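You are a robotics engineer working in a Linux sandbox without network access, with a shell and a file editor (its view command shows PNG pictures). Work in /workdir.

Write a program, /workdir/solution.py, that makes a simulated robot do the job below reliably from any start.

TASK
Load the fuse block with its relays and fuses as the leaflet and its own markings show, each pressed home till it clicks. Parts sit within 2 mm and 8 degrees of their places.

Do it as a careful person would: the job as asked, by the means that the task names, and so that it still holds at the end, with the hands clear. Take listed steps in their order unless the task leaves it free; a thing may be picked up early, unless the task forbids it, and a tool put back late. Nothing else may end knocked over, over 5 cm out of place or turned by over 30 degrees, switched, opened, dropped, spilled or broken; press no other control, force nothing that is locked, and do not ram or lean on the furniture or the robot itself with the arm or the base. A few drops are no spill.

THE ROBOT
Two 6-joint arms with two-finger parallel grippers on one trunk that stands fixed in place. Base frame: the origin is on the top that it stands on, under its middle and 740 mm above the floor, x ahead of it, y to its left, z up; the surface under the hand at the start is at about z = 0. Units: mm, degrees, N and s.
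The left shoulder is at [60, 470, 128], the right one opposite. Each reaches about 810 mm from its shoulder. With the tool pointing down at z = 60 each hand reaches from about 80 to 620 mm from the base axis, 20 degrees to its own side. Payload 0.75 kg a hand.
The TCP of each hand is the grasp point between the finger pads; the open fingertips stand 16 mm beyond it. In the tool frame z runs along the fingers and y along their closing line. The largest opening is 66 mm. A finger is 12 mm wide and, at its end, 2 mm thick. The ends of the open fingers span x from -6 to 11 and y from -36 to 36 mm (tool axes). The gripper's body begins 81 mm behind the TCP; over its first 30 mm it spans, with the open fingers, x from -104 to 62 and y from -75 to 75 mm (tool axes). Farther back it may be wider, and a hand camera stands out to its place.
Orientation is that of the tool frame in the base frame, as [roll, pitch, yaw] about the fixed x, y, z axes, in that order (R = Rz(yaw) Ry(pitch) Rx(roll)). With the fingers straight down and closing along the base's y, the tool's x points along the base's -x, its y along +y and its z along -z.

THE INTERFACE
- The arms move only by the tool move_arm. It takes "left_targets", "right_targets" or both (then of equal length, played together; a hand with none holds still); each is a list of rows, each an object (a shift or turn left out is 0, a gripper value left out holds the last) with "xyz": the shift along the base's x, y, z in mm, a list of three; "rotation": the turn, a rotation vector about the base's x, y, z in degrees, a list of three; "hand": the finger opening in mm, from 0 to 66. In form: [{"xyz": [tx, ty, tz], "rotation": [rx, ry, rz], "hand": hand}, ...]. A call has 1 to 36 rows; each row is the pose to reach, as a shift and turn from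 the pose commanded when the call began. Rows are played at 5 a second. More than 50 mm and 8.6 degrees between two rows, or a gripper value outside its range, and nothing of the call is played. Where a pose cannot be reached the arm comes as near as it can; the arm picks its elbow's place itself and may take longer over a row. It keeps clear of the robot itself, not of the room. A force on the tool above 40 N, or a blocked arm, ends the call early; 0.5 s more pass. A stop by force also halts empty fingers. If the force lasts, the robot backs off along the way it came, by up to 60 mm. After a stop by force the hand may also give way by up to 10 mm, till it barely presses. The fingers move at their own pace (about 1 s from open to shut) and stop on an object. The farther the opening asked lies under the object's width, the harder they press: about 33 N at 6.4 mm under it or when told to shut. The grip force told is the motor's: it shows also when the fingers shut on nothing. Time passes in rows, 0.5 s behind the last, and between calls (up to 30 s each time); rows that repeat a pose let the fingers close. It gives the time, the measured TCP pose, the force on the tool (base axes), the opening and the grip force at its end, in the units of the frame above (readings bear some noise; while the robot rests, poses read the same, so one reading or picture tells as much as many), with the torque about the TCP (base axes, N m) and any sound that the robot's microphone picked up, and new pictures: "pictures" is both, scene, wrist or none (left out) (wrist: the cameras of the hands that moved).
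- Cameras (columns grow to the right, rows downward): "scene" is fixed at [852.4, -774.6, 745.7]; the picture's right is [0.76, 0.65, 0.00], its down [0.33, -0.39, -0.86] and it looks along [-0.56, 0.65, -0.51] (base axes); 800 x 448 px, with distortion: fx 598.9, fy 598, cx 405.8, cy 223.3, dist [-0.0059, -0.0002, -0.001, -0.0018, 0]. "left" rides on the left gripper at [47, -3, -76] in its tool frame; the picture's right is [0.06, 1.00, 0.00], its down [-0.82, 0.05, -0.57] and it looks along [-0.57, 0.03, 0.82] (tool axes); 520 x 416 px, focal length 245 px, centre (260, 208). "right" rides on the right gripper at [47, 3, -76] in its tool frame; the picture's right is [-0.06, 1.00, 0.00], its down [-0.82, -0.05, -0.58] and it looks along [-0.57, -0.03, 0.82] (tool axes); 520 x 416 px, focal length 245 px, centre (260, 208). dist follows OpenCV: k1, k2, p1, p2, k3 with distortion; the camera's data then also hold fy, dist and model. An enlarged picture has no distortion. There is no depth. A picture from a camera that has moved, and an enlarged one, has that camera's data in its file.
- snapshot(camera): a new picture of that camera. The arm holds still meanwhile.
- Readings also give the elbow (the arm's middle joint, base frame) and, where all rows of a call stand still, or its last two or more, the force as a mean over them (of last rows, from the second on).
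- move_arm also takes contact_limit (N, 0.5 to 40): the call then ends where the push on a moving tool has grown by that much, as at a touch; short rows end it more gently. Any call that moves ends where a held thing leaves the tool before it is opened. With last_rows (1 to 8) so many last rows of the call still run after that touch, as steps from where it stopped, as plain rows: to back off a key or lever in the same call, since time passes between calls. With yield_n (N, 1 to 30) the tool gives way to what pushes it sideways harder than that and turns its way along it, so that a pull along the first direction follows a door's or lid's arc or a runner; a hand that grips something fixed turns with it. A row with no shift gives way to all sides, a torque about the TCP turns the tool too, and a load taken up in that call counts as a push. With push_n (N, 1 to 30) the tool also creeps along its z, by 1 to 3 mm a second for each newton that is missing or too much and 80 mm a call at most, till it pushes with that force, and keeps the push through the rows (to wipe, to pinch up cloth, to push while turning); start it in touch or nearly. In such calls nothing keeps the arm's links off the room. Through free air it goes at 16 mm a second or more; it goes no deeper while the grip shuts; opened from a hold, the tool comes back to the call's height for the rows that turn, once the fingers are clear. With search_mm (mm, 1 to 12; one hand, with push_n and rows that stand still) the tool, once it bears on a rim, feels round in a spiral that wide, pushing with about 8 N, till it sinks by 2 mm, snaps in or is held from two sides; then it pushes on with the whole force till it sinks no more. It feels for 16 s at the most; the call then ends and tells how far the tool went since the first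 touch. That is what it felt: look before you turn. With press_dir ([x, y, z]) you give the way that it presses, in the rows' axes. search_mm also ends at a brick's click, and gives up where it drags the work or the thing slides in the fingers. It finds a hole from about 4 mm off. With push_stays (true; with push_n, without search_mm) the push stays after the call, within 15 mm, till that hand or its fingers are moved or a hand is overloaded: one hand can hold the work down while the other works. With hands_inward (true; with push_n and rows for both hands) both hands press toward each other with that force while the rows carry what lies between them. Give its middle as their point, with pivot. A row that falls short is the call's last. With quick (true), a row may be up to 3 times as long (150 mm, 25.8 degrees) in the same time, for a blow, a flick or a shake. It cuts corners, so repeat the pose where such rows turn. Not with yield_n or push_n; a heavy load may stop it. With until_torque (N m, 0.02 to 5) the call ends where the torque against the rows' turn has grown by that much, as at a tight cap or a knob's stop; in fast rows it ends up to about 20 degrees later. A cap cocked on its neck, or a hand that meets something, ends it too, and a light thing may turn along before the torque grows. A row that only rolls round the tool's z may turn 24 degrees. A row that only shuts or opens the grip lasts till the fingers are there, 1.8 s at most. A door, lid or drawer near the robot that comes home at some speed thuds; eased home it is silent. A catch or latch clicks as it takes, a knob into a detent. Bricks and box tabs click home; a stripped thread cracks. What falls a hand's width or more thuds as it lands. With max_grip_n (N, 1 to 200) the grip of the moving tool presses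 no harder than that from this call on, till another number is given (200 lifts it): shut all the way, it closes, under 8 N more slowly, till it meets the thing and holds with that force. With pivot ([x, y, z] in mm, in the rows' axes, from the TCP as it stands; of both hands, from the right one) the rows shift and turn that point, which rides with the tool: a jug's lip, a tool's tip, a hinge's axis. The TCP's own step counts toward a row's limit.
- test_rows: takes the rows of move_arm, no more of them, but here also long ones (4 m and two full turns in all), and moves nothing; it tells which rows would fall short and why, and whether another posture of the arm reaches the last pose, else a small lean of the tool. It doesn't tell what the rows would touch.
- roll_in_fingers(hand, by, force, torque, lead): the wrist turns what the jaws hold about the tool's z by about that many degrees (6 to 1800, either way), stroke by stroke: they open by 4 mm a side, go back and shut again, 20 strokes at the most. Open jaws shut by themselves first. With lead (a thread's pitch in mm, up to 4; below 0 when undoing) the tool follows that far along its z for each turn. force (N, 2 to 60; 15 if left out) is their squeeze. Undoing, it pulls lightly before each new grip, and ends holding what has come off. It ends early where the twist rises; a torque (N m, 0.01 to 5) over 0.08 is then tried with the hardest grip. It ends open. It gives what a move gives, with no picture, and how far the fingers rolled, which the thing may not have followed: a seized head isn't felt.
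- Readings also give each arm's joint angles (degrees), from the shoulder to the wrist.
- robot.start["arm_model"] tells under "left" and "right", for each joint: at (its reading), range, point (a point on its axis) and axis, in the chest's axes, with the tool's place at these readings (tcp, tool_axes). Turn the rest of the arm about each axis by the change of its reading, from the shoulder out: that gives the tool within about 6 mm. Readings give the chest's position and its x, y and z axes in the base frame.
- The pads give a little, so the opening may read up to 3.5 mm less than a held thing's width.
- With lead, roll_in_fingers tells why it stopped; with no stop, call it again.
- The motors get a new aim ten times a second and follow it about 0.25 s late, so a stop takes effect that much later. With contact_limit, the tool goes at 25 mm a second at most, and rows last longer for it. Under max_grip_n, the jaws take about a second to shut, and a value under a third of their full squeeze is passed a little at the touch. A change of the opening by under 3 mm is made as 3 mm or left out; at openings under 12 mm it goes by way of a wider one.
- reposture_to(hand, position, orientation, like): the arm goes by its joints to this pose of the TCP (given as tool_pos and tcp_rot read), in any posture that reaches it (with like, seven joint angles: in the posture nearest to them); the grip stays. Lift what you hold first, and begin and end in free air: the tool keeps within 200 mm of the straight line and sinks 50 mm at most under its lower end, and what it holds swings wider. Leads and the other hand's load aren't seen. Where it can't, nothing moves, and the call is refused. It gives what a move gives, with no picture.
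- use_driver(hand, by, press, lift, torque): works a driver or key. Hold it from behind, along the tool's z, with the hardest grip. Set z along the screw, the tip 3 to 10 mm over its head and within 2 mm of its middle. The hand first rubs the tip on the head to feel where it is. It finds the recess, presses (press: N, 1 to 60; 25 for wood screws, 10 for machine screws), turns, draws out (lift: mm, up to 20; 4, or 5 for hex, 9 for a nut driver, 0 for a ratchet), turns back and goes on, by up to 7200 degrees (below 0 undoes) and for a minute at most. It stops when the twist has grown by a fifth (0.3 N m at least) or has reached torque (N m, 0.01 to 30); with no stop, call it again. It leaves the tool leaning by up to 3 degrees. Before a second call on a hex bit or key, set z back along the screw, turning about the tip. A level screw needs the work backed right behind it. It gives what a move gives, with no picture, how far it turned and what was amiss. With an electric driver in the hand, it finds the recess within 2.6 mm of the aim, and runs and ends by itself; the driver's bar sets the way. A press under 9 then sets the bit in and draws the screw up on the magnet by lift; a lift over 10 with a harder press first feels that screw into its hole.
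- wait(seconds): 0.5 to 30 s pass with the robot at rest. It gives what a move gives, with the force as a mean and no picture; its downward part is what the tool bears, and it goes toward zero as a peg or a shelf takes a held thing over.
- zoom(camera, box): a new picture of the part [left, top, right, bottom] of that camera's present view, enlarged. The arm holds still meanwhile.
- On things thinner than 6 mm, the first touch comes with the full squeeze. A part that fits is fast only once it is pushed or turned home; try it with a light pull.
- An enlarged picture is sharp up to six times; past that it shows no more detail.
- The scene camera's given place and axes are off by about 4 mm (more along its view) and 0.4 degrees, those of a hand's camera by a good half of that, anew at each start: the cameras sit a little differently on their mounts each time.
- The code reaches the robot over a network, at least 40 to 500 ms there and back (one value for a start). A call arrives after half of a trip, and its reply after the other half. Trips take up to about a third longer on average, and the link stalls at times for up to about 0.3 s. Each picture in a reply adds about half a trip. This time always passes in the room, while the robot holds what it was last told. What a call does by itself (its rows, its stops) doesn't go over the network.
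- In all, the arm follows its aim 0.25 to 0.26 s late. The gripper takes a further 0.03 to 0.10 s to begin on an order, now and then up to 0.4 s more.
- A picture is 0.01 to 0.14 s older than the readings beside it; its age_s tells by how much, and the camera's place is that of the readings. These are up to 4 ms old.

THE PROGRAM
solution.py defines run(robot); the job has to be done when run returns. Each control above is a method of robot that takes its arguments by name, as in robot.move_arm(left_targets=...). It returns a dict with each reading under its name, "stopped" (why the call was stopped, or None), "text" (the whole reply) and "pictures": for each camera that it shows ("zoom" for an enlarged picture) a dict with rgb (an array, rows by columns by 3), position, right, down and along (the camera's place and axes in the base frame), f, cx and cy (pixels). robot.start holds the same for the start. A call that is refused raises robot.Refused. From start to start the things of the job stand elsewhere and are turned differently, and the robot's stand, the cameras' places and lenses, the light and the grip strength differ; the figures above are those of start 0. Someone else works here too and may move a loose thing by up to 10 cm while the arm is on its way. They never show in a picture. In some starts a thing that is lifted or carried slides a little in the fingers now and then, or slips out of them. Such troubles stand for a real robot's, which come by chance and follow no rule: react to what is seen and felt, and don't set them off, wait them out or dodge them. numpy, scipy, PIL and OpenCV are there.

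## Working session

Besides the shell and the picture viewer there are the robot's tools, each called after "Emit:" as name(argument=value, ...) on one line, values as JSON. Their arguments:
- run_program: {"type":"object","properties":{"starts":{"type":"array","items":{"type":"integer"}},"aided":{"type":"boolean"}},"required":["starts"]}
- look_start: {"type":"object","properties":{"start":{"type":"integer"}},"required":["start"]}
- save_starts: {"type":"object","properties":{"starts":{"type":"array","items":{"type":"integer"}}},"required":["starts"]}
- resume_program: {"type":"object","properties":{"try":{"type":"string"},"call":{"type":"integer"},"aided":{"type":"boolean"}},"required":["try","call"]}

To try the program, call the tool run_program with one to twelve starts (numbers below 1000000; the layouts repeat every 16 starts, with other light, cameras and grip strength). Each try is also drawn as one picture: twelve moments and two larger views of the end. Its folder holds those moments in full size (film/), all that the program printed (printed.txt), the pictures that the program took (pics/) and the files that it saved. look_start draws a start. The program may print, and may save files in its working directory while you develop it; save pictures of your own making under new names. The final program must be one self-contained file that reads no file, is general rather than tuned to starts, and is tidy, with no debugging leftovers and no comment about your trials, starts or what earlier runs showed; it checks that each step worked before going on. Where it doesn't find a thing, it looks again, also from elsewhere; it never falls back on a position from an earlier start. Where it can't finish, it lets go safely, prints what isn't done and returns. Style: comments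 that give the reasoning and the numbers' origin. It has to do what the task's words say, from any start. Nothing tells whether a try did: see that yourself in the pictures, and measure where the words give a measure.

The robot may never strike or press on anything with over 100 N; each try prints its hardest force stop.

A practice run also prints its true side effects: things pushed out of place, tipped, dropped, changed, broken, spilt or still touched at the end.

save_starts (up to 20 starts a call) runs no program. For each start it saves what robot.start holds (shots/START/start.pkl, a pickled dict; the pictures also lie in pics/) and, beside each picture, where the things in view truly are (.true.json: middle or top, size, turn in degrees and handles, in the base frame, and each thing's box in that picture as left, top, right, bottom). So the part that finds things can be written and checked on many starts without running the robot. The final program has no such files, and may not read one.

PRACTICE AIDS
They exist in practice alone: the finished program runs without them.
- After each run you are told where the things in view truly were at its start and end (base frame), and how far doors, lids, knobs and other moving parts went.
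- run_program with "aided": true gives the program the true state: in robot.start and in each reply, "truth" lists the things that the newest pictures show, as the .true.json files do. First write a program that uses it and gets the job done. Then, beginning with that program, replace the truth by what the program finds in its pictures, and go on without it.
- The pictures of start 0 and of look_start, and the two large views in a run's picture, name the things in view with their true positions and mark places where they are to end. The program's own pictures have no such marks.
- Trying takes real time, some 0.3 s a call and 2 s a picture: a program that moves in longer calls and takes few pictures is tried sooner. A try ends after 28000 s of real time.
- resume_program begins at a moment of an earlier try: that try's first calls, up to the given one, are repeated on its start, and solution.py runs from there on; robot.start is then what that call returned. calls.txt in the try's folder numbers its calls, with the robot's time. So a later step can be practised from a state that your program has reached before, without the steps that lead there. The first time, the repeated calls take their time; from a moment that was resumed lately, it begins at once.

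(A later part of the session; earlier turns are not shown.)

```bash
cd /workdir && cat src/c_arm.py src/d_plan.py
```

```text
# ---------------------------------------------------------------------- the arms

JOINTS = [0, 1, 3, 4, 5, 6]  # the third of the seven readings is no joint
TIP = 16  # the fingertips stand so far beyond the TCP
STRETCH = 598  # wrist to shoulder: 606 is a straight elbow, where nothing can be steered
# Friction and weight stop each joint short of its aim: by about the first row when it has been
# turning back, by the second when forward.  Each move improves these figures.
LAGS = np.radians([[-.2, -2.4, -.85, -.2, -.2, -.15], [.2, 0, 0, .2, .2, .15]])
STIFFNESS = np.array([200, 220, 350, 65, 85, 70]) * 1000.  # N mm for each radian that a joint is off its aim


class Listening:
    """The robot, with an ear for a click in any of its replies."""

    def __init__(self, robot):
        self.robot, self.start, self.Refused = robot, robot.start, robot.Refused
        self.clicked = False  # since this was last cleared

    def __getattr__(self, control):
        def call(**arguments):
            reply = getattr(self.robot, control)(**arguments)
            self.clicked |= any(line.startswith('heard') and ('snap' in line or 'click' in line)
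                                for line in reply['text'].split('\n'))
            return reply
        return call


class Arm:
    """One arm, steered by its true pose, which it learns from its pictures of the block."""

    def __init__(self, robot, side):
        self.robot, self.side = robot, side
        start = robot.start
        model = start['arm_model'][side]
        chest = pose(Rot.from_matrix(np.array(start['chest axes']).T).as_matrix(), start['chest position'])
        self.zero = np.radians(model['at'])[JOINTS]
        self.limits = np.radians(model['range'])[JOINTS]
        self.points = apply(chest, np.array(model['point'])[JOINTS])
        self.axes = np.array(model['axis'])[JOINTS] @ chest[:3, :3].T
        self.axes /= np.linalg.norm(self.axes, axis=1)[:, None]
        self.home = chest @ pose(Rot.from_matrix(np.array(model['tool_axes']).T).as_matrix(), model['tcp'])
        self.wrist = apply(inv(self.home), self.points[4])
        self.block = np.eye(4)  # the block's pose in the base frame, once it is found
        self.sightings, self.weights, self.misplaced = [], None, np.zeros(6)
        self.read(start)
        self.aim = None  # the joint angles last commanded
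        self.halted = False  # whether the last call was stopped or fell short
        self.shut = False  # whether the fingers were last told to shut
        self.lags, self.sense = LAGS.copy(), np.ones(6, int)
        self.mount = inv(self.forward(self.q)[0]) @ View(start['pictures'][side]).given
        # It rests beside its own shoulder and above what stands there, a 200 mm can at the most.
        self.rest = self.inverse(shift(260, 370 * np.sign(self.points[1][1]), 260) @ turn('y', 180), self.q)

    def forward(self, q):
        """The tool's pose at these joint angles, and its Jacobian."""
        T, points, axes = inv(self.block), [], []
        for point, axis, angle in zip(self.points, self.axes, q - self.zero):
            points.append(apply(T, point))
            axes.append(T[:3, :3] @ axis)
            R = cv2.Rodrigues(axis * angle)[0]
            T = T @ pose(R, point - R @ point)
        T = T @ self.home
        return T, np.vstack([np.cross(axes, T[:3, 3] - np.array(points)).T, np.transpose(axes)])

    def inverse(self, goal, q):
        q, weight = np.array(q, float), np.array([1, 1, 1, 200, 200, 200])  # the hand is 200 long
        for _ in range(60):
            T, J = self.forward(q)
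            miss = difference(goal, T) * weight
            if abs(miss).max() < 1e-3:
                break
            J = J * weight[:, None]
            step = np.linalg.solve(J.T @ J + np.eye(6), J.T @ miss)
            q = np.clip(q + step * min(1, .3 / (abs(step).max() + 1e-12)), *self.limits.T)
        return q

    def read(self, reply):
        key = self.side + '_'
        T = pose(Rot.from_euler('xyz', reply[key + 'tcp_rot'], degrees=True).as_matrix(), reply[key + 'tool_pos'])
        self.q = self.inverse(inv(self.block) @ T, np.radians(reply[key + 'joint angles'])[JOINTS])
        self.gap = reply[key + 'finger_gap']
        self.force = self.block[:3, :3].T @ reply[key + 'ft_force']

    # The true joint angles differ from those read by fixed offsets (1 degree near the shoulder, up
    # to 5 in the wrist), by a part that changes with the posture, and by the 10 mm or so that the
    # scene camera misplaced the block.  A Gaussian process over the sightings holds all three.

    @staticmethod
    def covariance(qa, qb):
        near = np.exp(-((qa[:, None] - qb) ** 2).sum(2) / (2 * .45 ** 2))
        return np.kron(1 + .1 * near, np.diag(np.radians([1, 1, 1.3, 2.5, 2, 3]) ** 2))

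    def learn(self, camera):
        """Takes in where the camera truly is now.  The newest sighting is matched exactly."""
        earlier, spread = self.sightings[-39:], np.array([8, 8, 2, 0, 0, 0])
        for _ in range(3):  # the errors are too large for one linear step
            offset = self.offset(self.q)
            T, J = self.forward(self.q + offset)
            self.sightings = earlier + [(self.q, J, difference(camera @ inv(self.mount), T) + J @ offset + self.misplaced)]
            qs, Js, errors = map(np.array, zip(*self.sightings))
            J, S = block_diag(*Js), np.tile(np.diag(spread), (len(qs), 1))
            noise = np.diag([np.radians(.3) ** 2] * 6 * len(earlier) + [1e-9] * 6)
            weights = np.linalg.solve(J @ (self.covariance(qs, qs) + noise) @ J.T + S @ S.T, errors.ravel())
            misplaced = spread * (S.T @ weights)
            self.block = self.block @ shift(*(self.misplaced - misplaced)[:3])
            self.misplaced, self.weights = misplaced, (qs, J.T @ weights)

    def offset(self, q):
        if self.weights is None:
            return np.zeros(6)
        qs, weights = self.weights
        return self.covariance(q[None], qs) @ weights

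    def tool(self):
        return self.forward(self.q + self.offset(self.q))[0]

    def camera(self):
        return self.tool() @ self.mount

    def joints(self, T, near):
        """The readings at which the tool truly has the pose T."""
        true = q = self.inverse(T, near)
        for _ in range(3):
            q = true - self.offset(q)
        return q

    def shoulder(self):
        return apply(inv(self.block), self.points[1])

    def stretch(self, T):
        return np.linalg.norm(apply(T, self.wrist) - self.shoulder())

    def within_reach(self, T):
        """T, drawn level toward the shoulder as far as the arm's length asks."""
        way = apply(T, self.wrist) - self.shoulder()
        level = np.hypot(*way[:2])
        over = max(0, level - np.sqrt(max(STRETCH ** 2 - way[2] ** 2, 0)))
        return shift(*(-way[:2] * over / level), 0) @ T

    def posture(self, T):
        """The joint angles for T with the wrist well bent and no joint near its stop; None if there are none."""
        for roll in (0, -2, 2):
            q = self.inverse(T, np.r_[self.zero[:5], roll])
            if abs(self.forward(q)[0] - T).max() < .01 and (abs(q[:, None] - self.limits) > .1).all():
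                return q if q[4] > .3 and abs(q[3]) < 1.6 else None
        return None

    def down(self, tilt):
        """Fingers down and closing along v, the camera on the shoulder's side; the tilt leans
        the hand toward the shoulder, which lengthens the reach."""
        return turn('z', 0 if self.shoulder()[0] > 0 else 180) @ turn('x', 180) @ turn('y', -tilt)

    def anchor(self):
        """Aims where the tool is.  Rows count from the last aim, which a push or a stop, of either arm,
        shifts by up to 35 mm without telling where; only reposture_to takes a pose outright."""
        T, like = self.block @ self.forward(self.q)[0], np.insert(np.degrees(self.q), 2, 0)
        self.aim = self.q.copy()
        try:
            self.read(self.robot.reposture_to(hand=self.side, position=T[:3, 3].tolist(), like=like.tolist(),
                                              orientation=Rot.from_matrix(T[:3, :3]).as_euler('xyz', degrees=True).tolist()))
        except self.robot.Refused:
            log('  anchor refused', sys.exc_info()[1])  #D
            pass  # at the edge of its reach the robot has put its aim near the tool by itself

    def rows(self, path):
        origin = self.block @ self.forward(self.aim)[0]
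        return [{'xyz': (T[:3, 3] - origin[:3, 3]).tolist(),
                 'rotation': np.degrees(to_twist(T @ inv(origin))[3:]).tolist()} for T in path]

    def play(self, aims, hand=None, **options):
        """Sends joint aims as rows, under the limits of 50 mm and 8.6 degrees; 21 rows are less than half a turn."""
        path = [self.block @ self.forward(self.aim)[0]]
        for q in aims:
            path += between(path[-1], self.block @ self.forward(q)[0], 48, 8.4)
        for first in range(1, len(path), 21):
            rows = self.rows(path[first:first + 21])
            if hand is not None:
                rows[0]['hand'], self.shut = float(hand), hand == 0
            reply = self.robot.move_arm(**{self.side + '_targets': rows}, **options)
            self.read(reply)
            remark(self, reply)  #D
            self.halted = bool(reply['stopped']) or 'out of reach' in reply['text']
            if self.halted:
                self.anchor()
                if 'left the tool' in (reply['stopped'] or ''):
                    raise Trouble('it slipped out of the fingers')
                return
            self.aim = self.inverse(inv(self.block) @ path[first:first + 21][-1], self.q)

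    def leverage(self, q):
        """The shoulder's lag grows with the level distance of the wrist, which is 470 mm for LAGS."""
        level = np.hypot(*(apply(self.forward(q)[0], self.wrist) - self.shoulder())[:2])
        return np.array([1, level / 470, 1, 1, 1, 1])

    def lead(self, q):
        return self.lags[self.sense, range(6)] * self.leverage(q)

    def move(self, *poses, step=30, **options):
        """Goes straight through the poses, step mm to a row.  Ends within 1 to 3 mm of the last."""
        aims, q, here = [], self.q, self.tool()
        for T in map(self.within_reach, poses):
            turned = np.zeros(6)  # how far each joint has gone in its present sense
            for i, on_the_way in enumerate(between(here, T, step, 6)):
                goal = self.joints(on_the_way, q)
                self.sense = np.where(abs(goal - q) > 3e-4, goal > q, self.sense)
                turned = np.where(turned * (goal - q) > 0, turned, 0) + goal - q
                if i == 0:
                    aims.append(q + self.lead(q))  # takes up the lags first, or the path would bend
                aims.append(goal + self.lead(goal))
                q = goal
            here = T
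        self.play(aims + aims[-1:], **options)
        miss = (self.tool() - here)[:3, 3]  #D
        keep(kind='move', miss=miss, lags=self.lags.copy(), side=self.side, step=step, halted=self.halted)  #D
        if np.linalg.norm(miss) > 5: log('  move miss', miss, np.degrees(q - self.q), self.sense)  #D
        if not self.halted and np.linalg.norm((self.tool() - here)[:3, 3]) > 8:
            self.halted = True
            self.anchor()  # a blocked arm's aim is shifted too
        if not self.halted:
            # More than half a degree at once comes from touching something, not from friction.
            short = np.clip(q - self.q, -.009, .009) * (abs(turned) > .003)
            self.lags[self.sense, range(6)] += .5 * short / self.leverage(q)
            self.lags = np.clip(self.lags, LAGS - .008 - .6 * abs(LAGS), LAGS + .008 + .6 * abs(LAGS))

    def rise(self, height):
        for extra in range(0, 50, 10):  # stretched out, the arm falls short
            if self.tool()[2, 3] > height - 6:
                return
            self.move(at_height(self.tool(), height + extra))
        raise Trouble(f'the {self.side} hand is caught')

    def aloft(self, T):
        """T, raised so that the hand is over all on the bench however the wrist is turned."""
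        height = 220 + np.linalg.norm(self.wrist) - (T[2, :3] @ self.wrist)
        return self.within_reach(at_height(T, max(T[2, 3], height)))

    def swing(self, posture):
        """Rises and turns each joint evenly to these angles; a straight way could run into a joint's stop."""
        self.move(self.aloft(self.tool()))
        self.play(np.linspace(self.q, posture, int(abs(posture - self.q).max() / .1) + 2)[1:])

    def park(self):
        if abs(self.q - self.rest).max() > .1:
            self.swing(self.rest)

    def meets_robot(self, T):
        """Whether the arm would meet the robot's body on its way down to T, or 6 mm nearer to its foot."""
        inward = (self.shoulder() - T[:3, 3]) * [1, 1, 0]
        poses = at_height(self.tool(), 200), at_height(T, 200), T, shift(*6 * inward / np.linalg.norm(inward)) @ T
        path = [self.block @ self.forward(self.joints(self.within_reach(P), q))[0]
                for P, q in zip(poses, [self.q] + 3 * [self.posture(T)])]
        reply = self.robot.test_rows(**{self.side + '_targets': self.rows(path)})
        if 'short' in reply['text']: log('  test', reply['text'][:300].replace('\n', ' '))  #D
        return "robot's body" in reply['text']

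    def fingers(self, opening):
        self.play([self.aim] * 3, hand=opening)

    def holds(self):
        return self.shut and self.gap > 4

    def push_down(self, newtons, rows=1, **options):
        self.play([self.aim] * rows, push_n=newtons, press_dir=[0, 0, -1], **options)
        if not self.halted:
            self.anchor()

    def press(self, T):
        """Presses down from the pose T, ever harder, till it clicks; a fit takes up to 25 N, and the robot
        stops at 40.  Each joint is aimed past its place by what it will give under that force.  Merely
        aiming lower would tilt the hand by 5 degrees and add a quarter sideways, which jams the blades."""
        q = self.joints(T, self.q)
        give = -self.forward(q)[1][2] / STIFFNESS
        for newtons in (8, 14, 19, 23, 27, 30, 33):
            self.play([q + newtons * give] * 4)
            log('  press', newtons, self.force, self.tool()[:3, 3] - T[:3, 3], angle(T, self.tool()))  #D
            if self.robot.clicked or self.halted or self.force[2] > 34:
                break
        self.play([self.q] * 2)

    def look(self, point=None, radius=None):
        """A picture from the hand's camera; with a point, enlarged round it."""
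        if point is None:
            return View(self.robot.snapshot(camera=self.side)['pictures'][self.side])
        box = View(self.robot.start['pictures'][self.side]).box(inv(self.camera()), point, radius)
        return View(self.robot.zoom(camera=self.side, box=box)['pictures']['zoom'])


# ---------------------------------------------------------------------- planning

# The gripper's body in the tool's frame: the camera's arm and the fingers' rail.
BODY = np.array([(x, y, z) for x in np.linspace(-104, 62, 9) for y in (-35, -12, 12, 35) for z in (-81, -111)]
                + [(x, y, -81) for x in (-35, -12, 12, 35) for y in (-75, -55, 55, 75)])
PAD = np.array([(x, 0, z) for x in np.arange(-5.5, 6) for z in np.arange(-3.5, TIP)])  # a point to each square mm
# The tool's turns in a part's frame, with the fingers on two opposite sides of the part.
GRIPS = [(roll, tilt, turn('z', roll) @ turn('x', 180) @ turn('y', -tilt))
         for roll in (0, 180, 90, 270) for tilt in range(-180, 180, 2)]
SPOTS = [(u, v) for v in (-165, -235) for u in range(-360, 361, 60)]  # the bare bench before the block

# grip: the tool's pose in the part's frame.  goal: the part's pose afterwards; None to tumble it.
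Transfer = namedtuple('Transfer', 'arm grip opening goal')


def finger_points(*gaps):
    """The fingers' outline in the tool's frame: 12 mm wide, 2 mm thick at the end, then thicker."""
    return np.array([(x, side * (gap / 2 + out), TIP - back) for gap in gaps for x in (-6, 6) for side in (-1, 1)
                     for back in (0, 8, 16, 32) for out in (0, 2 + .3 * back)])


def lean(T):
    """How far the fingers are from pointing straight down, in degrees."""
    return np.degrees(np.arccos(np.clip(-T[2, 2], -1, 1)))


class Bench:
    """What stands where, and which grips that leaves room for."""

    def __init__(self, arms):
        self.arms = arms
        self.loose = {}  # for each socket, its part's pose, while it is known and in no hand
        self.pockets = []  # (kind, pose) of the pockets in which parts were found
        self.done = set()
        self.failed = []  # (arm, tool pose) of the grips that did not work

    def note(self, part, T):
        """Takes in a part that was read in a tray, unless one is known to be there; pockets are 40 apart."""
        socket = next((s for s in SOCKETS if s.part == part and s not in self.done and s not in self.loose), None)
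        if socket is None or any(np.hypot(*(T - other)[:2, 3]) < 22 for other in self.loose.values()):
            return False
        self.forget(T)
        self.loose[socket] = T
        self.pockets.append((part.kind, T))
        return True

    def forget(self, pocket):
        self.pockets = [(kind, P) for kind, P in self.pockets if np.hypot(*(P - pocket)[:2, 3]) > 22]

    def parts(self):
        return [*((s.part, seat(s)) for s in self.done), *((s.part, T) for s, T in self.loose.items())]

    def tops(self, points, margin=0):
        """The height of what stands under each point."""
        spans = [corners(part.kind, T) for part, T in self.parts()]
        B = np.array([*FIXTURES, *((*P.mean(0)[:2], *np.ptp(P, axis=0)[:2] / 2, P[:, 2].max()) for P in spans)])
        return ((abs(np.array(points)[:, None, :2] - B[:, :2]) < B[:, 2:4] + margin).all(2) * B[:, 4]).max(1)

    def room(self, T, points, margin):
        P = apply(T, points)
        return (P[:, 2] - self.tops(P, margin)).min()

    def allows(self, arm, T, foot=125):
        """Whether the arm can come down to the tool pose T, the last 25 mm straight.  By test_rows, the
        robot keeps a low hand 105 to 130 mm from the axis of its foot, and 60 from that of the trunk."""
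        hand, trunk = apply(T, np.vstack([BODY, finger_points(66)])), inv(arm.block)[:3, 3]
        return (max(arm.stretch(T), arm.stretch(shift(0, 0, 25) @ T)) < STRETCH - 6
                and not any(((apart(hand, axis) < radius) & (hand[:, 2] < top)).any()
                            for axis, radius, top in ((arm.shoulder(), foot, 90), (trunk, 60, 50)))
                and self.room(T, BODY, 8) > 3
                and all(arm.posture(P) is not None for P in (T, arm.within_reach(at_height(T, max(T[2, 3], 130))))))

    def rested(self, kind, T):
        """A lying part's pose, set down on what is under it: seen from afar, its height is 8 mm uncertain."""
        P = corners(kind, T)
        gap = P[:, 2].min() - self.tops([P.mean(0)])[0]
        return shift(0, 0, -gap) @ T if abs(gap) < 10 and not standing(T) else T

    def fit_grip(self, kind, R, ends):
        """The deepest grip with the turn R that suits the part's poses at both ends, and the fingers' opening."""
        width = abs(R[:2, 1]) @ kind.size[:2]
        # The fingers cross the part's axis half way down the grip, so that a push does not turn it.
        depths = [kind.body / 2]
        if any(map(standing, ends)):
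            depth = (kind.stored - TRAY_TOP - 4.5 - 6 * np.sin(np.radians(lean(R)))) / 2
            depths = [depth] if all(map(standing, ends)) else [depth, depth + 3, depth + 6]
        for opening in (width + 20, width + 12, width + 7):
            found = []
            for depth in depths:
                grip = shift(0, 0, -depth) @ R @ shift(0, 0, 10 - TIP)
                # A standing part leaves the fingertips 4.5 mm to spare; beside a lying one they all but touch.
                lack = max(((4.5 if standing(T) else 1) - self.room(T @ grip, finger_points(width, opening), 1))
                           / -(T @ grip)[2, 2] for T in ends)
                grip = grip @ shift(0, 0, -max(lack, 0))
                inside = abs(apply(grip, PAD) + [0, 0, kind.body / 2]) < np.array([*kind.size[:2], kind.body]) / 2
                found.append((inside.all(1).sum(), grip))
            area, grip = max(found, key=lambda f: f[0])
            if area > 45:  # a third of the usual grip still holds a few grams
                return grip, opening
        return None

    def transfers(self, kind, source, goal, inserting=False):
        """The ways to bring a part from source to goal with one grip, the most upright first."""
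        ends, ranked = [T for T in (source, goal) if T is not None], []
        for roll, tilt, R in GRIPS:
            steepest = max(lean(T @ R) for T in ends)
            for arm in self.arms if steepest < 56 else ():
                # At a socket the camera is on the shoulder's side, whence it sees the deck and the part's top.
                if inserting and not (-22 < tilt and angle(R, arm.down(tilt)) < 1):
                    continue
                # From a tilt of 50 degrees on, the camera no longer sees the part's top.
                if goal is None:  # leaning back now, the hand can tumble it farther
                    cost = steepest + abs(20 - np.degrees(np.arcsin((source @ R)[2, 0]))) * 2
                elif -110 < tilt <= 50:
                    cost = steepest ** 2 / 30 + 8 * (arm.shoulder()[0] * source[0, 3] < 0)
                else:
                    continue
                stretch = max(arm.stretch(T @ R) for T in ends)
                if stretch > STRETCH + 30:
                    continue
                cost += max(stretch - 555, 0) ** 2 / 100  # over its last 40 mm the arm is ever harder to steer
                cost += 30 * sum(other is arm and angle(T, source @ R) < 7 and np.linalg.norm((T - source)[:3, 3]) < 40
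                                 for other, T in self.failed)
                ranked.append((cost, arm, R))
        for _, arm, R in sorted(ranked, key=lambda r: r[0]):
            fitted = self.fit_grip(kind, R, ends)
            if fitted and all(self.allows(arm, T @ fitted[0], 105 if standing(source) else 125) for T in ends):
                yield Transfer(arm, *fitted, goal)

    def direct(self, socket, source):
        return self.transfers(socket.part.kind, source, seat(socket), inserting=True)

    def empty_pockets(self, kind):
        """The poses in which a part of this kind could be stood in a pocket, the right way round first."""
        empty = [P for k, P in self.pockets
                 if k == kind and all(np.hypot(*(P - T)[:2, 3]) > 30 for T in self.loose.values())]
        turns = (0, 90, 270, 180) if kind.size[0] == kind.size[1] else (0, 180)
        return [P @ turn('z', yaw) for yaw in turns for P in empty]

    def bare_spots(self, point, distance=0):
        """Places on the bench, clear of the robot's feet and trunk; first those so far from the point."""
        trunk = inv(self.arms[0].block)[:3, 3]
        spots = [np.array([u, v, 0.]) for u, v in SPOTS]
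        spots = [p for p in spots if np.hypot(*(p - trunk)[:2]) > 130 and self.tops([p], 40)[0] == 0
                 and all(np.hypot(*(p - arm.shoulder())[:2]) > 190 for arm in self.arms)]
        return sorted(spots, key=lambda p: abs(np.hypot(*(p - point)[:2]) - distance))

    def lying_poses(self, kind, source):
        """Poses on the bare bench to which a part can be carried, on the side on which it lies now."""
        sides = sorted(ON_ITS_SIDES, key=lambda R: -R[2, :3] @ source[2, :3])[:1 if abs(source[2, 2]) < .7 else 4]
        return [self.rested(kind, at_height(shift(*p) @ turn('z', yaw) @ R @ shift(0, 0, kind.body / 2), 8))
                for p in self.bare_spots(source[:3, 3]) for R in sides for yaw in range(0, 360, 45)]


    def routes(self, socket, source):
        """The first moves by which a part can come to its socket, those of the shortest routes first."""
        kind = socket.part.kind
        if source[2, 2] < -.9:  # its lettering is hidden, so it is a lump of unknown turn
            yield from self.transfers(kind._replace(size=(40, 40), body=kind.size[1]), source, None)
            return
        yield from self.direct(socket, source)
        pockets = [P for P in self.empty_pockets(kind) if not standing(source) or angle(P, source) > 45
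                   or np.linalg.norm((P - source)[:3, 3]) > 15]
        for pocket in sorted(pockets, key=lambda P: next((lean(way.grip) for way in self.direct(socket, P)), 90)):
            yield from self.transfers(kind, source, pocket)
        for lying in self.lying_poses(kind, source):
            if any(self.transfers(kind, source, lying)) and any(any(self.transfers(kind, lying, P)) for P in pockets):
                yield from self.transfers(kind, source, lying)
        yield from self.transfers(kind, source, None)

    def next_of(self, waiting, arm):
        """Which of these sockets to load now: one whose part leaves room for the others.  The arm at work
        goes on if it can, with its farthest socket, so that its camera hangs over empty ones."""
        def first_way(socket):
            source = self.loose.pop(socket)
            way = next(self.direct(socket, source), None)
            self.loose[socket] = source
            return way

        ways = {s: first_way(s) for s in waiting if s in self.loose}
        ready = sorted((s for s in ways if ways[s]),
                       key=lambda s: (ways[s].arm is not arm, s.u * np.sign(ways[s].arm.shoulder()[0])))
        for socket in ready:
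            self.done.add(socket)
            harmless = all(first_way(other) for other in ready if other != socket)
            self.done.remove(socket)
            if harmless:
                return socket
        return (ready or waiting)[0]
```

```bash
cd /workdir && cat src/b_vision.py src/z_debug.py
```

```text
# ----------------------------------------------------------------------- seeing

class View:
    """A picture.  T, where methods take it, leads from a thing's frame to the camera's."""

    def __init__(self, picture):
        self.rgb = picture['rgb']
        self.grey = cv2.cvtColor(self.rgb, cv2.COLOR_RGB2GRAY).astype('f4')
        self.f, self.centre = picture['f'], np.array([picture['cx'], picture['cy']])
        axes = np.array([picture['right'], picture['down'], picture['along']]).T
        self.given = pose(Rot.from_matrix(axes).as_matrix(), picture['position'])

    def project(self, T, points):
        X = apply(T, points)
        return X[..., :2] / np.maximum(X[..., 2:], 1) * self.f + self.centre

    def shows(self, T, points):
        q = self.project(T, points)
        return ((q > 1) & (q < np.array(self.grey.shape[::-1]) - 2)).all(-1) & (apply(T, points)[..., 2] > 10)

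    def plan(self, T, centre, half, k, image=None):
        """The level plane round centre as seen from straight above, k pixels to the mm."""
        q = self.project(T, plane(centre, half, k)).astype('f4')
        return cv2.remap(self.grey if image is None else image, q[..., 0], q[..., 1], cv2.INTER_LINEAR)

    def box(self, T, point, radius):
        """The zoom box that holds a ball round the point, enlarged six times at most."""
        size = np.array(self.grey.shape[::-1], float)
        half = size * np.clip(radius * self.f / max(apply(T, point)[2], 1) / size[1], 1 / 12, .5)
        middle = np.clip(self.project(T, point), half, size - half)
        return [int(round(x)) for x in (*(middle - half), *(middle + half))]


def plane(centre, half, k):
    u, v = np.meshgrid(*[np.arange(-round(h * k), round(h * k) + 1) / k for h in half])
    return np.dstack([u, v, 0 * u]) + centre


def blur(image, pixels):
    return cv2.GaussianBlur(image, (0, 0), pixels)


def lettering(labels, centre, half, k, scale=(1, 1)):
    """Draws words (text, u, v) on the grid of plane(): 1 on the ink, 0 beside it."""
    size, fine = [2 * round(h * k) + 1 for h in half], 5
    image = np.zeros((size[1] * fine, size[0] * fine), 'u1')
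    for text, u, v in labels:
        height, starts = WORDS[text]
        width = max(1, round(height / 5 * scale[1] * k * fine) - 1)
        for letter, start in zip(text, starts):
            for stroke in GLYPHS[letter].split(';'):
                P = np.array([p.split(',') for p in stroke.split()], float) * height / 20
                P = (P + [start, -height / 2]) * scale + [u - centre[0], v - centre[1]]
                P = (P * k + np.array(size) / 2) * fine - .5
                cv2.polylines(image, [np.round(P * 16).astype('i4')], False, 255, width, cv2.LINE_AA, 4)
    return cv2.resize(image.astype('f4') / 255, size, interpolation=cv2.INTER_AREA)


def best_match(image, pattern):
    """The highest correlation, and its place in pixels from the image's middle."""
    R = cv2.matchTemplate(image, pattern, cv2.TM_CCOEFF_NORMED)
    _, score, _, (x, y) = cv2.minMaxLoc(R)
    if x in (0, R.shape[1] - 1) or y in (0, R.shape[0] - 1):
        return 0., np.zeros(2)
    sides = np.array([[R[y, x - 1], R[y - 1, x]], [R[y, x + 1], R[y + 1, x]]])
    between = .5 * (sides[0] - sides[1]) / np.minimum(sides.sum(0) - 2 * score, -1e-9)
    return score, np.array([x, y]) + between - (np.array(R.shape[::-1]) - 1) / 2


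def light_strokes(view, T, centre, half, k):
    """A plan of what is white and narrower than 6 mm, as the deck's lettering is."""
    plan = view.plan(T, centre, half, 2 * k, view.rgb.min(2).astype('f4'))
    plan = cv2.morphologyEx(plan, cv2.MORPH_TOPHAT, np.ones((round(6 * k) * 2 + 1,) * 2))
    plan = np.minimum(plan, np.percentile(plan, 99.5))
    return blur(plan, 2.)[::2, ::2] + np.random.default_rng(0).normal(0, .5, plane(centre, half, k).shape[:2]).astype('f4')


DECK_MIDDLE, DECK_HALF = np.array([0, -18, DECK]), np.array([116, 52])  # the span of its lettering


def search_block(view, middle, reach):
    """Poses in the base frame at which the deck's lettering may lie, the likeliest first."""
    k = .5
    plan = light_strokes(view, inv(view.given), (*middle, DECK), (reach + 130,) * 2, k)
    pattern = blur(lettering(LABELS, DECK_MIDDLE, DECK_HALF, k), 1.)
    found = []
    for yaw in range(0, 360, 2):
        warp = cv2.getRotationMatrix2D(((plan.shape[0] - 1) / 2,) * 2, yaw, 1)
        score, at = best_match(cv2.warpAffine(plan, warp, plan.shape), pattern)
        found.append((score, yaw, shift(*middle, 0) @ turn('z', yaw) @ shift(*(at / k - DECK_MIDDLE[:2]), 0)))
    tops = [f for i, f in enumerate(found) if f[0] >= max(found[(i + j) % len(found)][0] for j in range(-5, 6))]
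    return [f[2] for f in sorted(tops, key=lambda f: -f[0])[:3]]


def rough_deck(view, T):
    """Slides all the lettering at once into place: an uncalibrated arm is up to 25 mm and 6 degrees off."""
    k, best = 1., (0, T)
    pattern = blur(lettering(LABELS, DECK_MIDDLE, DECK_HALF, k), 1.)
    eye = inv(T)[:3, 3]
    for rise in range(-16, 17, 8):
        for yaw in range(-6, 7, 2):
            trial = T @ shift(*eye) @ turn('z', yaw) @ shift(*(-eye + [0, 0, rise]))
            score, at = best_match(light_strokes(view, trial, DECK_MIDDLE, DECK_HALF + 36, k), pattern)
            if score > best[0]:
                best = (score, trial @ shift(*at / k, 0))
    return best[1]


@lru_cache(None)
def deck_marks(letters, k):
    """Every run of so many letters on the deck: its middle, half size and pattern."""
    marks = []
    for label in LABELS:
        text, u, v = label
        height, starts = WORDS[text]
        edges = (*starts, -starts[0])
        for a, b in zip(edges, edges[letters:]):
            if b - a > 4:  # a lone I could slide along itself
                centre = np.array([u + (a + b) / 2, v, DECK])
                half = np.round(np.array([(b - a) / 2 + .5, height / 2 + 1]) * k) / k
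                marks.append((centre, half, blur(lettering([label], centre, half, k), .3 * k)))
    return marks


def fit_points(view, T, points, pixels, noise, prior, spread):
    """Least squares for T.  What the points leave open stays as the prior has it,
    whose spread is that of the camera's own shift and turn."""
    for _ in range(6):
        X = apply(T, points)
        z = X[:, 2:]
        miss = (pixels - view.project(T, points)) * z / view.f
        D = np.stack([np.c_[z / z, 0 * z, -X[:, :1] / z], np.c_[0 * z, z / z, -X[:, 1:2] / z]], 1) @ T[:3, :3]
        J = np.concatenate([D, np.cross(points[:, None], D)], 2)
        weight = 1 / np.hypot(noise, np.linalg.norm(miss, axis=1) / 2)  # stray matches count less
        R = T[:3, :3]
        to_camera = np.block([[R, np.cross(np.eye(3), T[:3, 3]) @ R], [0 * R, R]])
        A = np.vstack([(J * weight[:, None, None]).reshape(-1, 6), to_camera / spread[:, None]])
        b = np.r_[(miss * weight[:, None]).ravel(), -to_twist(T @ inv(prior)) / spread]
        T = T @ from_twist(np.linalg.lstsq(A, b, rcond=None)[0])
    return T, np.linalg.norm(miss, axis=1)


def fit_deck(view, T, off_mm, off_degrees):
    """Refines T on the deck's letters.  Gives T and how many letters agree with it."""
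    prior, spread, k = T, np.array([off_mm] * 3 + [np.radians(off_degrees)] * 3), 4
    # Pairs of letters are told apart from 7 mm off; single ones still show when fingers hide the rest.
    for letters, reach, least in ((2, 7, .72), (2, 3, .72), (1, 1.5, .85), (1, 1, .85)):
        points, pixels = [], []
        for centre, half, pattern in deck_marks(letters, k):
            if view.shows(T, centre + [[-half[0], -half[1], 0], [half[0], half[1], 0]]).all():
                score, at = best_match(view.plan(T, centre, half + reach, k), pattern)
                if score > least:
                    points.append(centre)
                    pixels.append(view.project(T, centre + [*at / k, 0]))
        if not points:
            return prior, 0
        T, miss = fit_points(view, T, np.array(points), np.array(pixels), reach / 10, prior, spread)
    return T, int((miss < .25).sum())


@lru_cache(None)
def face(part, k):
    """The lettering on a part's top: its middle, half size and pattern."""
    height, starts = WORDS[part.text]
    centre = np.array([0, part.lift, 0])
    half = np.round((np.array([-starts[0], height / 2]) * part.scale + .8) * k) / k
    return centre, half, lettering([(part.text, 0, part.lift)], centre, half, k, part.scale)


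def inked(view, T, part, centre, half, k):
    """A plan of a part's top that keeps only strokes.  The fingers' shadows cross the lettering,
    and taken for ink they would put the blades 4 mm off."""
    plan = blur(view.plan(T, centre, np.add(half, 2), k), .1 * k)
    two_strokes = WORDS[part.text][0] * part.scale[1] * .4
    disc = cv2.getStructuringElement(cv2.MORPH_ELLIPSE, (round(two_strokes * k) | 1,) * 2)
    if part.ink > 0:
        ink = (plan - cv2.morphologyEx(plan, cv2.MORPH_OPEN, disc)) / 100
    else:
        ink = 1 - plan / (cv2.morphologyEx(plan, cv2.MORPH_CLOSE, disc) + 2)
    return ink[2 * k:-2 * k, 2 * k:-2 * k]


def spot_parts(view, T, middle, half):
    """The parts that stand in a tray round middle, as (score, part, pose)."""
    k, found = 3, []
    for part in PARTS:
        centre, size, pattern = face(part, k)
        level = np.array([*middle, part.kind.stored])
        R = cv2.matchTemplate(view.plan(T, level, half, k), part.ink * blur(pattern, .3 * k), cv2.TM_CCOEFF_NORMED)
        places = plane(level - centre, half - size, k)
        for y, x in np.argwhere((R > .7) & (R == cv2.dilate(R, np.ones((8 * k, 8 * k))))):
            found.append((float(R[y, x]), part, shift(*places[y, x])))
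    return found


def facing(T):
    """The cosine of the angle under which the camera sees a part's top."""
    return inv(T)[2, 3] / np.linalg.norm(T[:3, 3])


def match_face(view, guesses, part, reach, depth):
    """Slides the part's lettering round each guess at its T, by reach along the top and by depth
    across it.  Gives (score, T), the best first."""
    k, found = 3, []
    centre, half, ink = face(part, k)
    for T in guesses:
        # The lettering matches while its size is right within 2 percent.
        steps = int(depth / max(.04 * np.linalg.norm(T[:3, 3]) * facing(T), .7)) + 1
        for across in np.linspace(-depth, depth, 2 * steps + 1):
            trial = T @ shift(0, 0, across)
            score, at = best_match(inked(view, trial, part, centre, half + reach, k), blur(ink, .4 * k))
            found.append((score, trial @ shift(*at / k, 0)))
    return sorted(found, key=lambda f: -f[0])


def fit_face(view, T, part, spread):
    """Refines a part's T on the lettering of its top.  spread is how far T may be off, in the
    part's axes.  Gives T and the share of the picture's contrast that the lettering explains."""
    k, prior, spread = 6, T, np.r_[spread[:3], np.radians(spread[3:])]
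    centre, half, ink = face(part, k)
    X = plane(centre, half, k).reshape(-1, 3)
    for soft in (.7, .7, .5, .5, .4, .4) + (.25,) * 8:
        pattern = blur(ink, soft * k)
        image = blur(inked(view, T, part, centre, half, k), (soft - .08) * k)
        # Brightness and contrast are fitted 2.5 mm at a time.
        mean, level = blur(pattern, 2.5 * k), blur(image, 2.5 * k)
        gain = (blur(pattern * image, 2.5 * k) - mean * level) / (blur(pattern ** 2, 2.5 * k) - mean ** 2 + 1e-4)
        gain = np.maximum(gain, .02)
        miss = (level + gain * (pattern - mean) - image).ravel()
        slope = np.stack([(g * gain).ravel() for g in np.gradient(pattern, 1 / k)[::-1]], 1)
        ray = X - inv(T)[:3, 3]
        slope = np.c_[slope, -(slope * ray[:, :2]).sum(1) / ray[:, 2]]
        J = np.c_[slope, np.cross(X, slope)]
        noise = 25 * miss.var() + 1e-7  # about 25 neighbouring samples err alike
        T = T @ from_twist(np.linalg.solve(J.T @ J / noise + np.diag(spread ** -2.),
                                           J.T @ miss / noise - to_twist(inv(prior) @ T) / spread ** 2))
    return T, 1 - miss.var() / ((image - level).var() + 1e-7)


def read_face(view, matches, part, spread):
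    """The part's T and share, from the best of the matches."""
    best = (np.eye(4), 0)
    for score, T in matches[:4]:
        if score > .4 and best[1] < .85:
            best = max(best, fit_face(view, T, part, spread), key=lambda fit: fit[1])
    return best


def likeness(rgb, part):
    """How well each pixel has the part's colour, from 0 to 1.  Light and cameras shift a colour
    by 0.05 between red and blue, but by only 0.015 in green; shade halves its brightness."""
    r, g, b = np.moveaxis(np.log(rgb + 15.) - np.log(np.add(COLOURS[part.colour], 15.)), -1, 0)
    vivid = np.ptp(np.log(np.add(COLOURS[part.colour], 15.)))  # gloss and shade dull the vivid ones
    d = ((r - b) / (.2 + .2 * vivid)) ** 2 + ((g - (r + b) / 2) / (.05 + .1 * vivid)) ** 2 + ((r + g + b) / 1.4) ** 2
    return np.exp(-d / 2).astype('f4')


def spot_colour(view, T, part, middle):
    """Patches of the part's colour and size in an unenlarged picture, as (score, point)."""
    k, half, size = .7, (260, 320), min(part.kind.size[:2]) / 2 + 3
    points = plane(middle, half, k)
    x, y = np.moveaxis((view.project(T, points) - view.centre) / view.f, -1, 0)
    beside_fingers = (y < -.24) | (abs(x) < .33 + .33 * y)
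    clear = cv2.erode((view.shows(T, points) & beside_fingers).astype('u1'), np.ones((9, 9)))
    like = likeness(blur(view.plan(T, middle, half, k, view.rgb), 1), part)
    ring = np.max([np.roll(blur(like, .4 * size * k), (round(a * k), round(b * k)), (0, 1))
                   for a, b in 28 * np.array([(1, 0), (-1, 0), (0, 1), (0, -1), (.7, .7), (.7, -.7), (-.7, .7), (-.7, -.7)])], 0)
    R = (blur(like, .6 * size * k) - .5 * ring - .5 * blur(like, 25 * k)) * clear
    return [(float(R[i, j]), points[i, j]) for i, j in np.argwhere((R > .1) & (R == cv2.dilate(R, np.ones((25, 25)))))]


def find_pocket(view, T, kind, pocket):
    """Where an empty pocket lies that is expected at that pose: a dark hole in the light tray."""
    k, half = 3, np.array(kind.size[:2]) / 2 + 1
    pattern = (abs(plane((0, 0, 0), half + 4, k)[..., :2]) > half).any(2).astype('f4')
    plan = view.plan(T @ at_height(pocket, TRAY_TOP), (0, 0, 0), half + 16, k)
    score, at = best_match(np.maximum(plan, .75 * np.percentile(plan, 70)), blur(pattern, .5 * k))
    log('  pocket', score, at / k)  #D
    return pocket @ shift(*at / k, 0) if score > .5 else pocket




import pickle, time, sys
np.set_printoptions(precision=2, suppress=True, linewidth=200)
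LOG = []; LINES = []
def log(*a):
    LINES.append(f'{Recorder.calls:4d} ' + ' '.join(str(round(float(x), 2)) if isinstance(x, (float, np.floating)) else str(x) for x in a))
def keep(**k):
    if 'view' in k:
        v = k.pop('view'); k['pic'] = dict(jpg=cv2.imencode('.png', v.rgb)[1], f=v.f, cx=v.centre[0], cy=v.centre[1])
    k['call'] = Recorder.calls; LOG.append(k)
def remark(arm, reply):
    note = [l for l in reply['text'].split('\n') if not l.startswith(('left_', 'right_', 'chest', 't:', 'stopped', 'stops so far')) and 'joints allow' not in l]
    if note or reply['stopped']: log('  !', (reply['stopped'] or '').replace('; the commanded pose is now the measured one', ' [reset]'), note, arm.force, arm.gap)
class Recorder:
    calls = 0
    def __init__(s, r): s.r = r; s.start = r.start; s.Refused = r.Refused; s.t0 = time.time(); LOG.append(dict(kind='start', r=r.start))
    def __getattr__(s, n):
        def call(**k):
            r = getattr(s.r, n)(**k); Recorder.calls += 1
            LOG.append(dict(kind=n, args=k, call=Recorder.calls, r={a: b for a, b in r.items() if a != 'pictures'})); return r
        return call
    def save(s):
        open('log.txt', 'w').write('\n'.join(LINES) + '\n'); pickle.dump(LOG, open('log.pkl', 'wb'))
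```

```bash
cd /workdir && cat src/e_find.py
```

```text
# ------------------------------------------------------ getting about and finding

CLEAR = 88  # all that hangs from a hand travels at this height, 15 over the seated relays
GOOD_FACE = .75  # the right word explains over 0.85 of the contrast


class Scout:
    """Moves the arms over the bench and finds out where things are."""

    def __init__(self, robot):
        self.robot = robot
        self.arms = [Arm(robot, 'left'), Arm(robot, 'right')]
        self.arm = None  # the one that is at work
        self.bench = Bench(self.arms)

    def use(self, arm):
        """Only one arm works at a time, so that they cannot meet.  With None, both rest."""
        if arm is not self.arm:
            if self.arm is not None:
                self.arm.park()
            self.arm = arm
            if arm is not None:
                arm.anchor()

    def travel(self, T, hand=None):
        """Goes over everything to T, or to above it."""
        arm = self.arm
        hanging = 38 if arm.holds() else TIP  # a held relay's blades end 38 mm under the TCP
        height = CLEAR + max(hanging, *(-(BODY @ P[2, :3]).min() for P in (arm.tool(), T)))
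        arm.rise(height)
        posture = arm.posture(T)
        if posture is not None and (abs(posture - arm.q).max() > 1.75 or angle(arm.tool(), T) > 75):
            arm.swing(arm.inverse(arm.aloft(T), posture))
            arm.move(arm.aloft(T), at_height(T, max(T[2, 3], height)), hand=hand)
        else:
            here = arm.tool()
            arm.move(at_height(here, max(here[2, 3], height)), at_height(T, max(T[2, 3], height)), hand=hand)

    def overlook(self, point, distance, arms=None):
        """Brings the point into the upper third of a hand's picture, which the fingers leave free.
        Tells whether an arm gets there."""
        for arm in arms or sorted(self.arms, key=lambda arm: np.linalg.norm(arm.shoulder() - point)):
            sight = apply(arm.mount, np.array([0, -.41, .91]) * distance)
            for tilt in (*range(0, 61, 5), -10, -20, -30):
                T = shift(*point) @ arm.down(tilt) @ shift(*-sight)
                if self.bench.allows(arm, at_height(T, max(T[2, 3], CLEAR + TIP))):
                    self.use(arm)
                    self.travel(T, hand=66)
                    return True
        return False

    # ---- the block

    def find_block(self):
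        """The block's pose in the base frame, from the scene camera or else from the hands'."""
        scene = View(self.robot.start['pictures']['scene'])
        middle = (250, 0)  # of the bench that both arms reach

        def enlarged(point, radius):
            box = scene.box(inv(scene.given), point, radius)
            return View(self.robot.zoom(camera='scene', box=box)['pictures']['zoom'])

        def confirmed(view, guess):
            T, letters = fit_deck(view, rough_deck(view, inv(view.given) @ guess), 10, 1)
            log('confirm', letters)  #D
            return at_height(aligned(view.given @ T, 2), 0) if letters >= 12 else None

        for guess in search_block(enlarged((*middle, DECK), 260), middle, 280):
            block = confirmed(enlarged(apply(guess, DECK_MIDDLE), 130), guess)
            if block is not None:
                return block
        for arm in self.arms:
            self.use(arm)
            side = np.sign(arm.shoulder()[1])
            for x, y in ((250, 200), (170, 100), (300, 100)):
                arm.move(shift(x, y * side, 250) @ turn('z', 90 * side) @ turn('x', 180), hand=66)
                view = arm.look()
                for guess in search_block(view, middle, 280):
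                    block = confirmed(view, guess)
                    if block is not None:
                        return block
        raise Trouble('the fuse block was not found')

    def see_block(self, rough=False):
        """Corrects the arm's idea of its pose by a picture of the deck."""
        arm = self.arm
        view, T = arm.look(), inv(arm.camera())
        T, letters = fit_deck(view, rough_deck(view, T), 15, 4) if rough else fit_deck(view, T, 3, .7)
        if letters < (10 if rough else 2):
            log('  no deck', letters)  #D
            return False
        old = arm.tool()  #D
        arm.learn(inv(T))
        log('  deck', letters, (arm.tool() - old)[:3, 3], np.degrees(to_twist(arm.tool() @ inv(old))[3:]))  #D
        return True

    def calibrate(self, arm):
        """Two good views of the deck, from two postures."""
        side, good = np.sign(arm.shoulder()[0]), 0
        for u, v, distance in ((50, -15, 210), (80, -15, 170), (20, -30, 200), (60, -45, 190), (90, 0, 220), (0, 0, 180)):
            good += self.overlook((side * u, v, DECK), distance, [arm]) and self.see_block(rough=True)
            if good == 2:
                return
        raise Trouble(f'the {arm.side} camera could not read the block')

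    # ---- the parts

    def survey(self, tray):
        """Reads the parts that stand in a tray, half of it to a picture."""
        if not self.overlook((*tray, 38), 190):
            return
        found = []
        for middle in np.add(tray, [(0, -55), (0, 55)]):
            found += spot_parts(self.arm.look((*middle, 38), 70), inv(self.arm.camera()), middle, (70, 75))
        for score, part, T in sorted(found, key=lambda f: -f[0]):
            if self.bench.note(part, T):
                log('stock', name(part), round(score, 2), T[:3, 3])  #D

    def measure(self, part, T, reach, slant=1.):
        """A part's pose, from a close picture of where it should be; None if it isn't there."""
        view, camera = self.arm.look(T[:3, 3], 16 + reach), self.arm.camera()
        # Its turn about the upright is open by 5 degrees, its slant by the given figure.
        spread = np.r_[8, 8, 8, np.maximum(5 * abs(T[2, :3]), slant)]
        seen, share = read_face(view, match_face(view, [inv(camera) @ T], part, reach, reach / 2), part, spread)
        log('  part', round(share, 2), (camera @ seen)[:3, 3], np.degrees(to_twist(camera @ seen)[3:]))  #D
        keep(kind='face', part=name(part), view=view, seen=seen, camera=camera, share=share, guess=T)  #D
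        return camera @ seen if share > GOOD_FACE else None

    def scan(self, part, middle):
        """Points near middle at which the part may lie, by its colour, as (score, point)."""
        if not self.overlook(middle, 240):
            return []
        view, T = self.arm.look(), inv(self.arm.camera())
        keep(kind='scan', part=name(part), view=view, camera=self.arm.camera(), middle=middle, parts=[(name(p), P) for p, P in self.bench.parts()])  #D
        # Its middle is about 10 mm over what it lies on: the bench, a tray or the deck.
        spots = [spot for z in (10, 30, 50) for spot in spot_colour(view, T, part, (*middle[:2], z))]
        return [(score, p) for score, p in spots if abs(self.bench.tops([p], -4)[0] + 10 - p[2]) < 12
                and all(np.hypot(*(P[:2, 3] - p[:2])) > (24 if other.colour == part.colour else 10)
                        for other, P in self.bench.parts())]

    def read_at(self, part, point, view):
        """The part's pose if its lettering shows near the point, whichever way it lies."""
        camera = self.arm.camera()
        poses = [inv(camera) @ shift(*point) @ turn('z', yaw) @ R @ shift(0, 0, part.kind.body / 2)
                 for R in (np.eye(4), *ON_ITS_SIDES) for yaw in range(0, 360, 8)]
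        matches = match_face(view, [T for T in poses if facing(T) > .25], part, 14, 10)
        # The same word also stands on the deck and on other parts.
        others = view.project(inv(camera), [(u, v, DECK) for text, u, v in LABELS if text == part.text]
                              + [P[:3, 3] for other, P in self.bench.parts() if other.text == part.text])
        matches = [(score, T) for score, T in matches[:300]
                   if np.linalg.norm(others - view.project(T, (0, 0, 0)), axis=1).min() > 9 * view.f / T[2, 3]]
        seen, share = read_face(view, matches, part, (10, 10, 10, 6, 6, 6))
        log('  read at', point, round(share, 2), (camera @ seen)[:3, 3], np.degrees(to_twist(camera @ seen)[3:]))  #D
        keep(kind='orbit', part=name(part), view=view, seen=seen, camera=camera, share=share, point=point)  #D
        return self.bench.rested(part.kind, settled(camera @ seen)) if share > .82 else None

    def walk_round(self, part, point):
        """Looks at the point from six sides, as far as the arms reach, until the part is read there.
        Gives its pose or None, and how well the point had its colour from all those sides."""
        unseen, colours = list(range(0, 360, 60)), []
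        for arm in sorted(self.arms, key=lambda arm: arm is not self.arm):
            views = []
            for yaw in unseen:
                # From 90 mm aside the point shows between the open fingers.
                T = at_height(shift(*point) @ turn('z', yaw) @ shift(90, 0, 0) @ turn('x', 180), CLEAR + TIP)
                if self.bench.allows(arm, T) and self.bench.room(T, finger_points(66), 10) > 10:
                    views.append((arm.posture(T)[5], yaw, T))
            for _, yaw, T in sorted(views, key=lambda v: v[0]):
                self.use(arm)
                self.travel(T, hand=66)
                unseen.remove(yaw)
                view = arm.look(point, 36)
                found = self.read_at(part, point, view)
                if found is not None:
                    return found, 1
                colours.append(likeness(view.plan(inv(arm.camera()), point, (10, 10), 1, view.rgb), part).mean())
        log('  colours', np.array(colours))  #D
        return None, np.percentile(colours or [0], 25)

    def search(self, socket, hint):
        """Finds the socket's part: in a tray, round the hint, then all over the bench."""
        part, loose, tried = socket.part, self.bench.loose, []
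        log('SEARCH', name(part), hint)  #D
        for tray in TRAYS:
            if socket not in loose and (hint is None or apart(hint, tray) < 160):
                self.survey(tray)
        # A picture covers 110 mm along u and 400 along v.
        near = [] if hint is None else [(hint[0] + du, hint[1] + dv, 10) for du, dv in ((-110, 0), (0, 50), (0, -50), (110, 0))]
        for middles in (near, [(u, v, 10) for v in (0, -200) for u in range(-440, 441, 110)]):
            if socket in loose:
                return
            spots = sorted((spot for middle in middles for spot in self.scan(part, middle)), key=lambda s: -s[0])
            log('  spots', spots[:6])  #D
            if hint is not None and self.bench.tops([hint])[0] >= DECK:  # there a dark part shows by its lettering alone
                spots.insert(0, (0, np.r_[hint[:2], self.bench.tops([hint])[0] + 12]))
            hidden = []
            for score, point in spots:
                if len(hidden) < 5 and all(apart(point, other) > 15 for other in tried):
                    tried.append(point)
                    found, colour = self.walk_round(part, point)
                    if found is not None:
                        loose[socket] = found
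                        return
                    hidden.append((min(score, colour), point))
            plain, point = max(hidden, key=lambda h: h[0], default=(0, None))
            if plain > .2:  # its colour is plain to see, so it stands on its lettering
                loose[socket] = at_height(shift(*point) @ turn('x', 180), self.bench.tops([point])[0])
        if socket not in loose:
            raise Trouble('it was not found')
```

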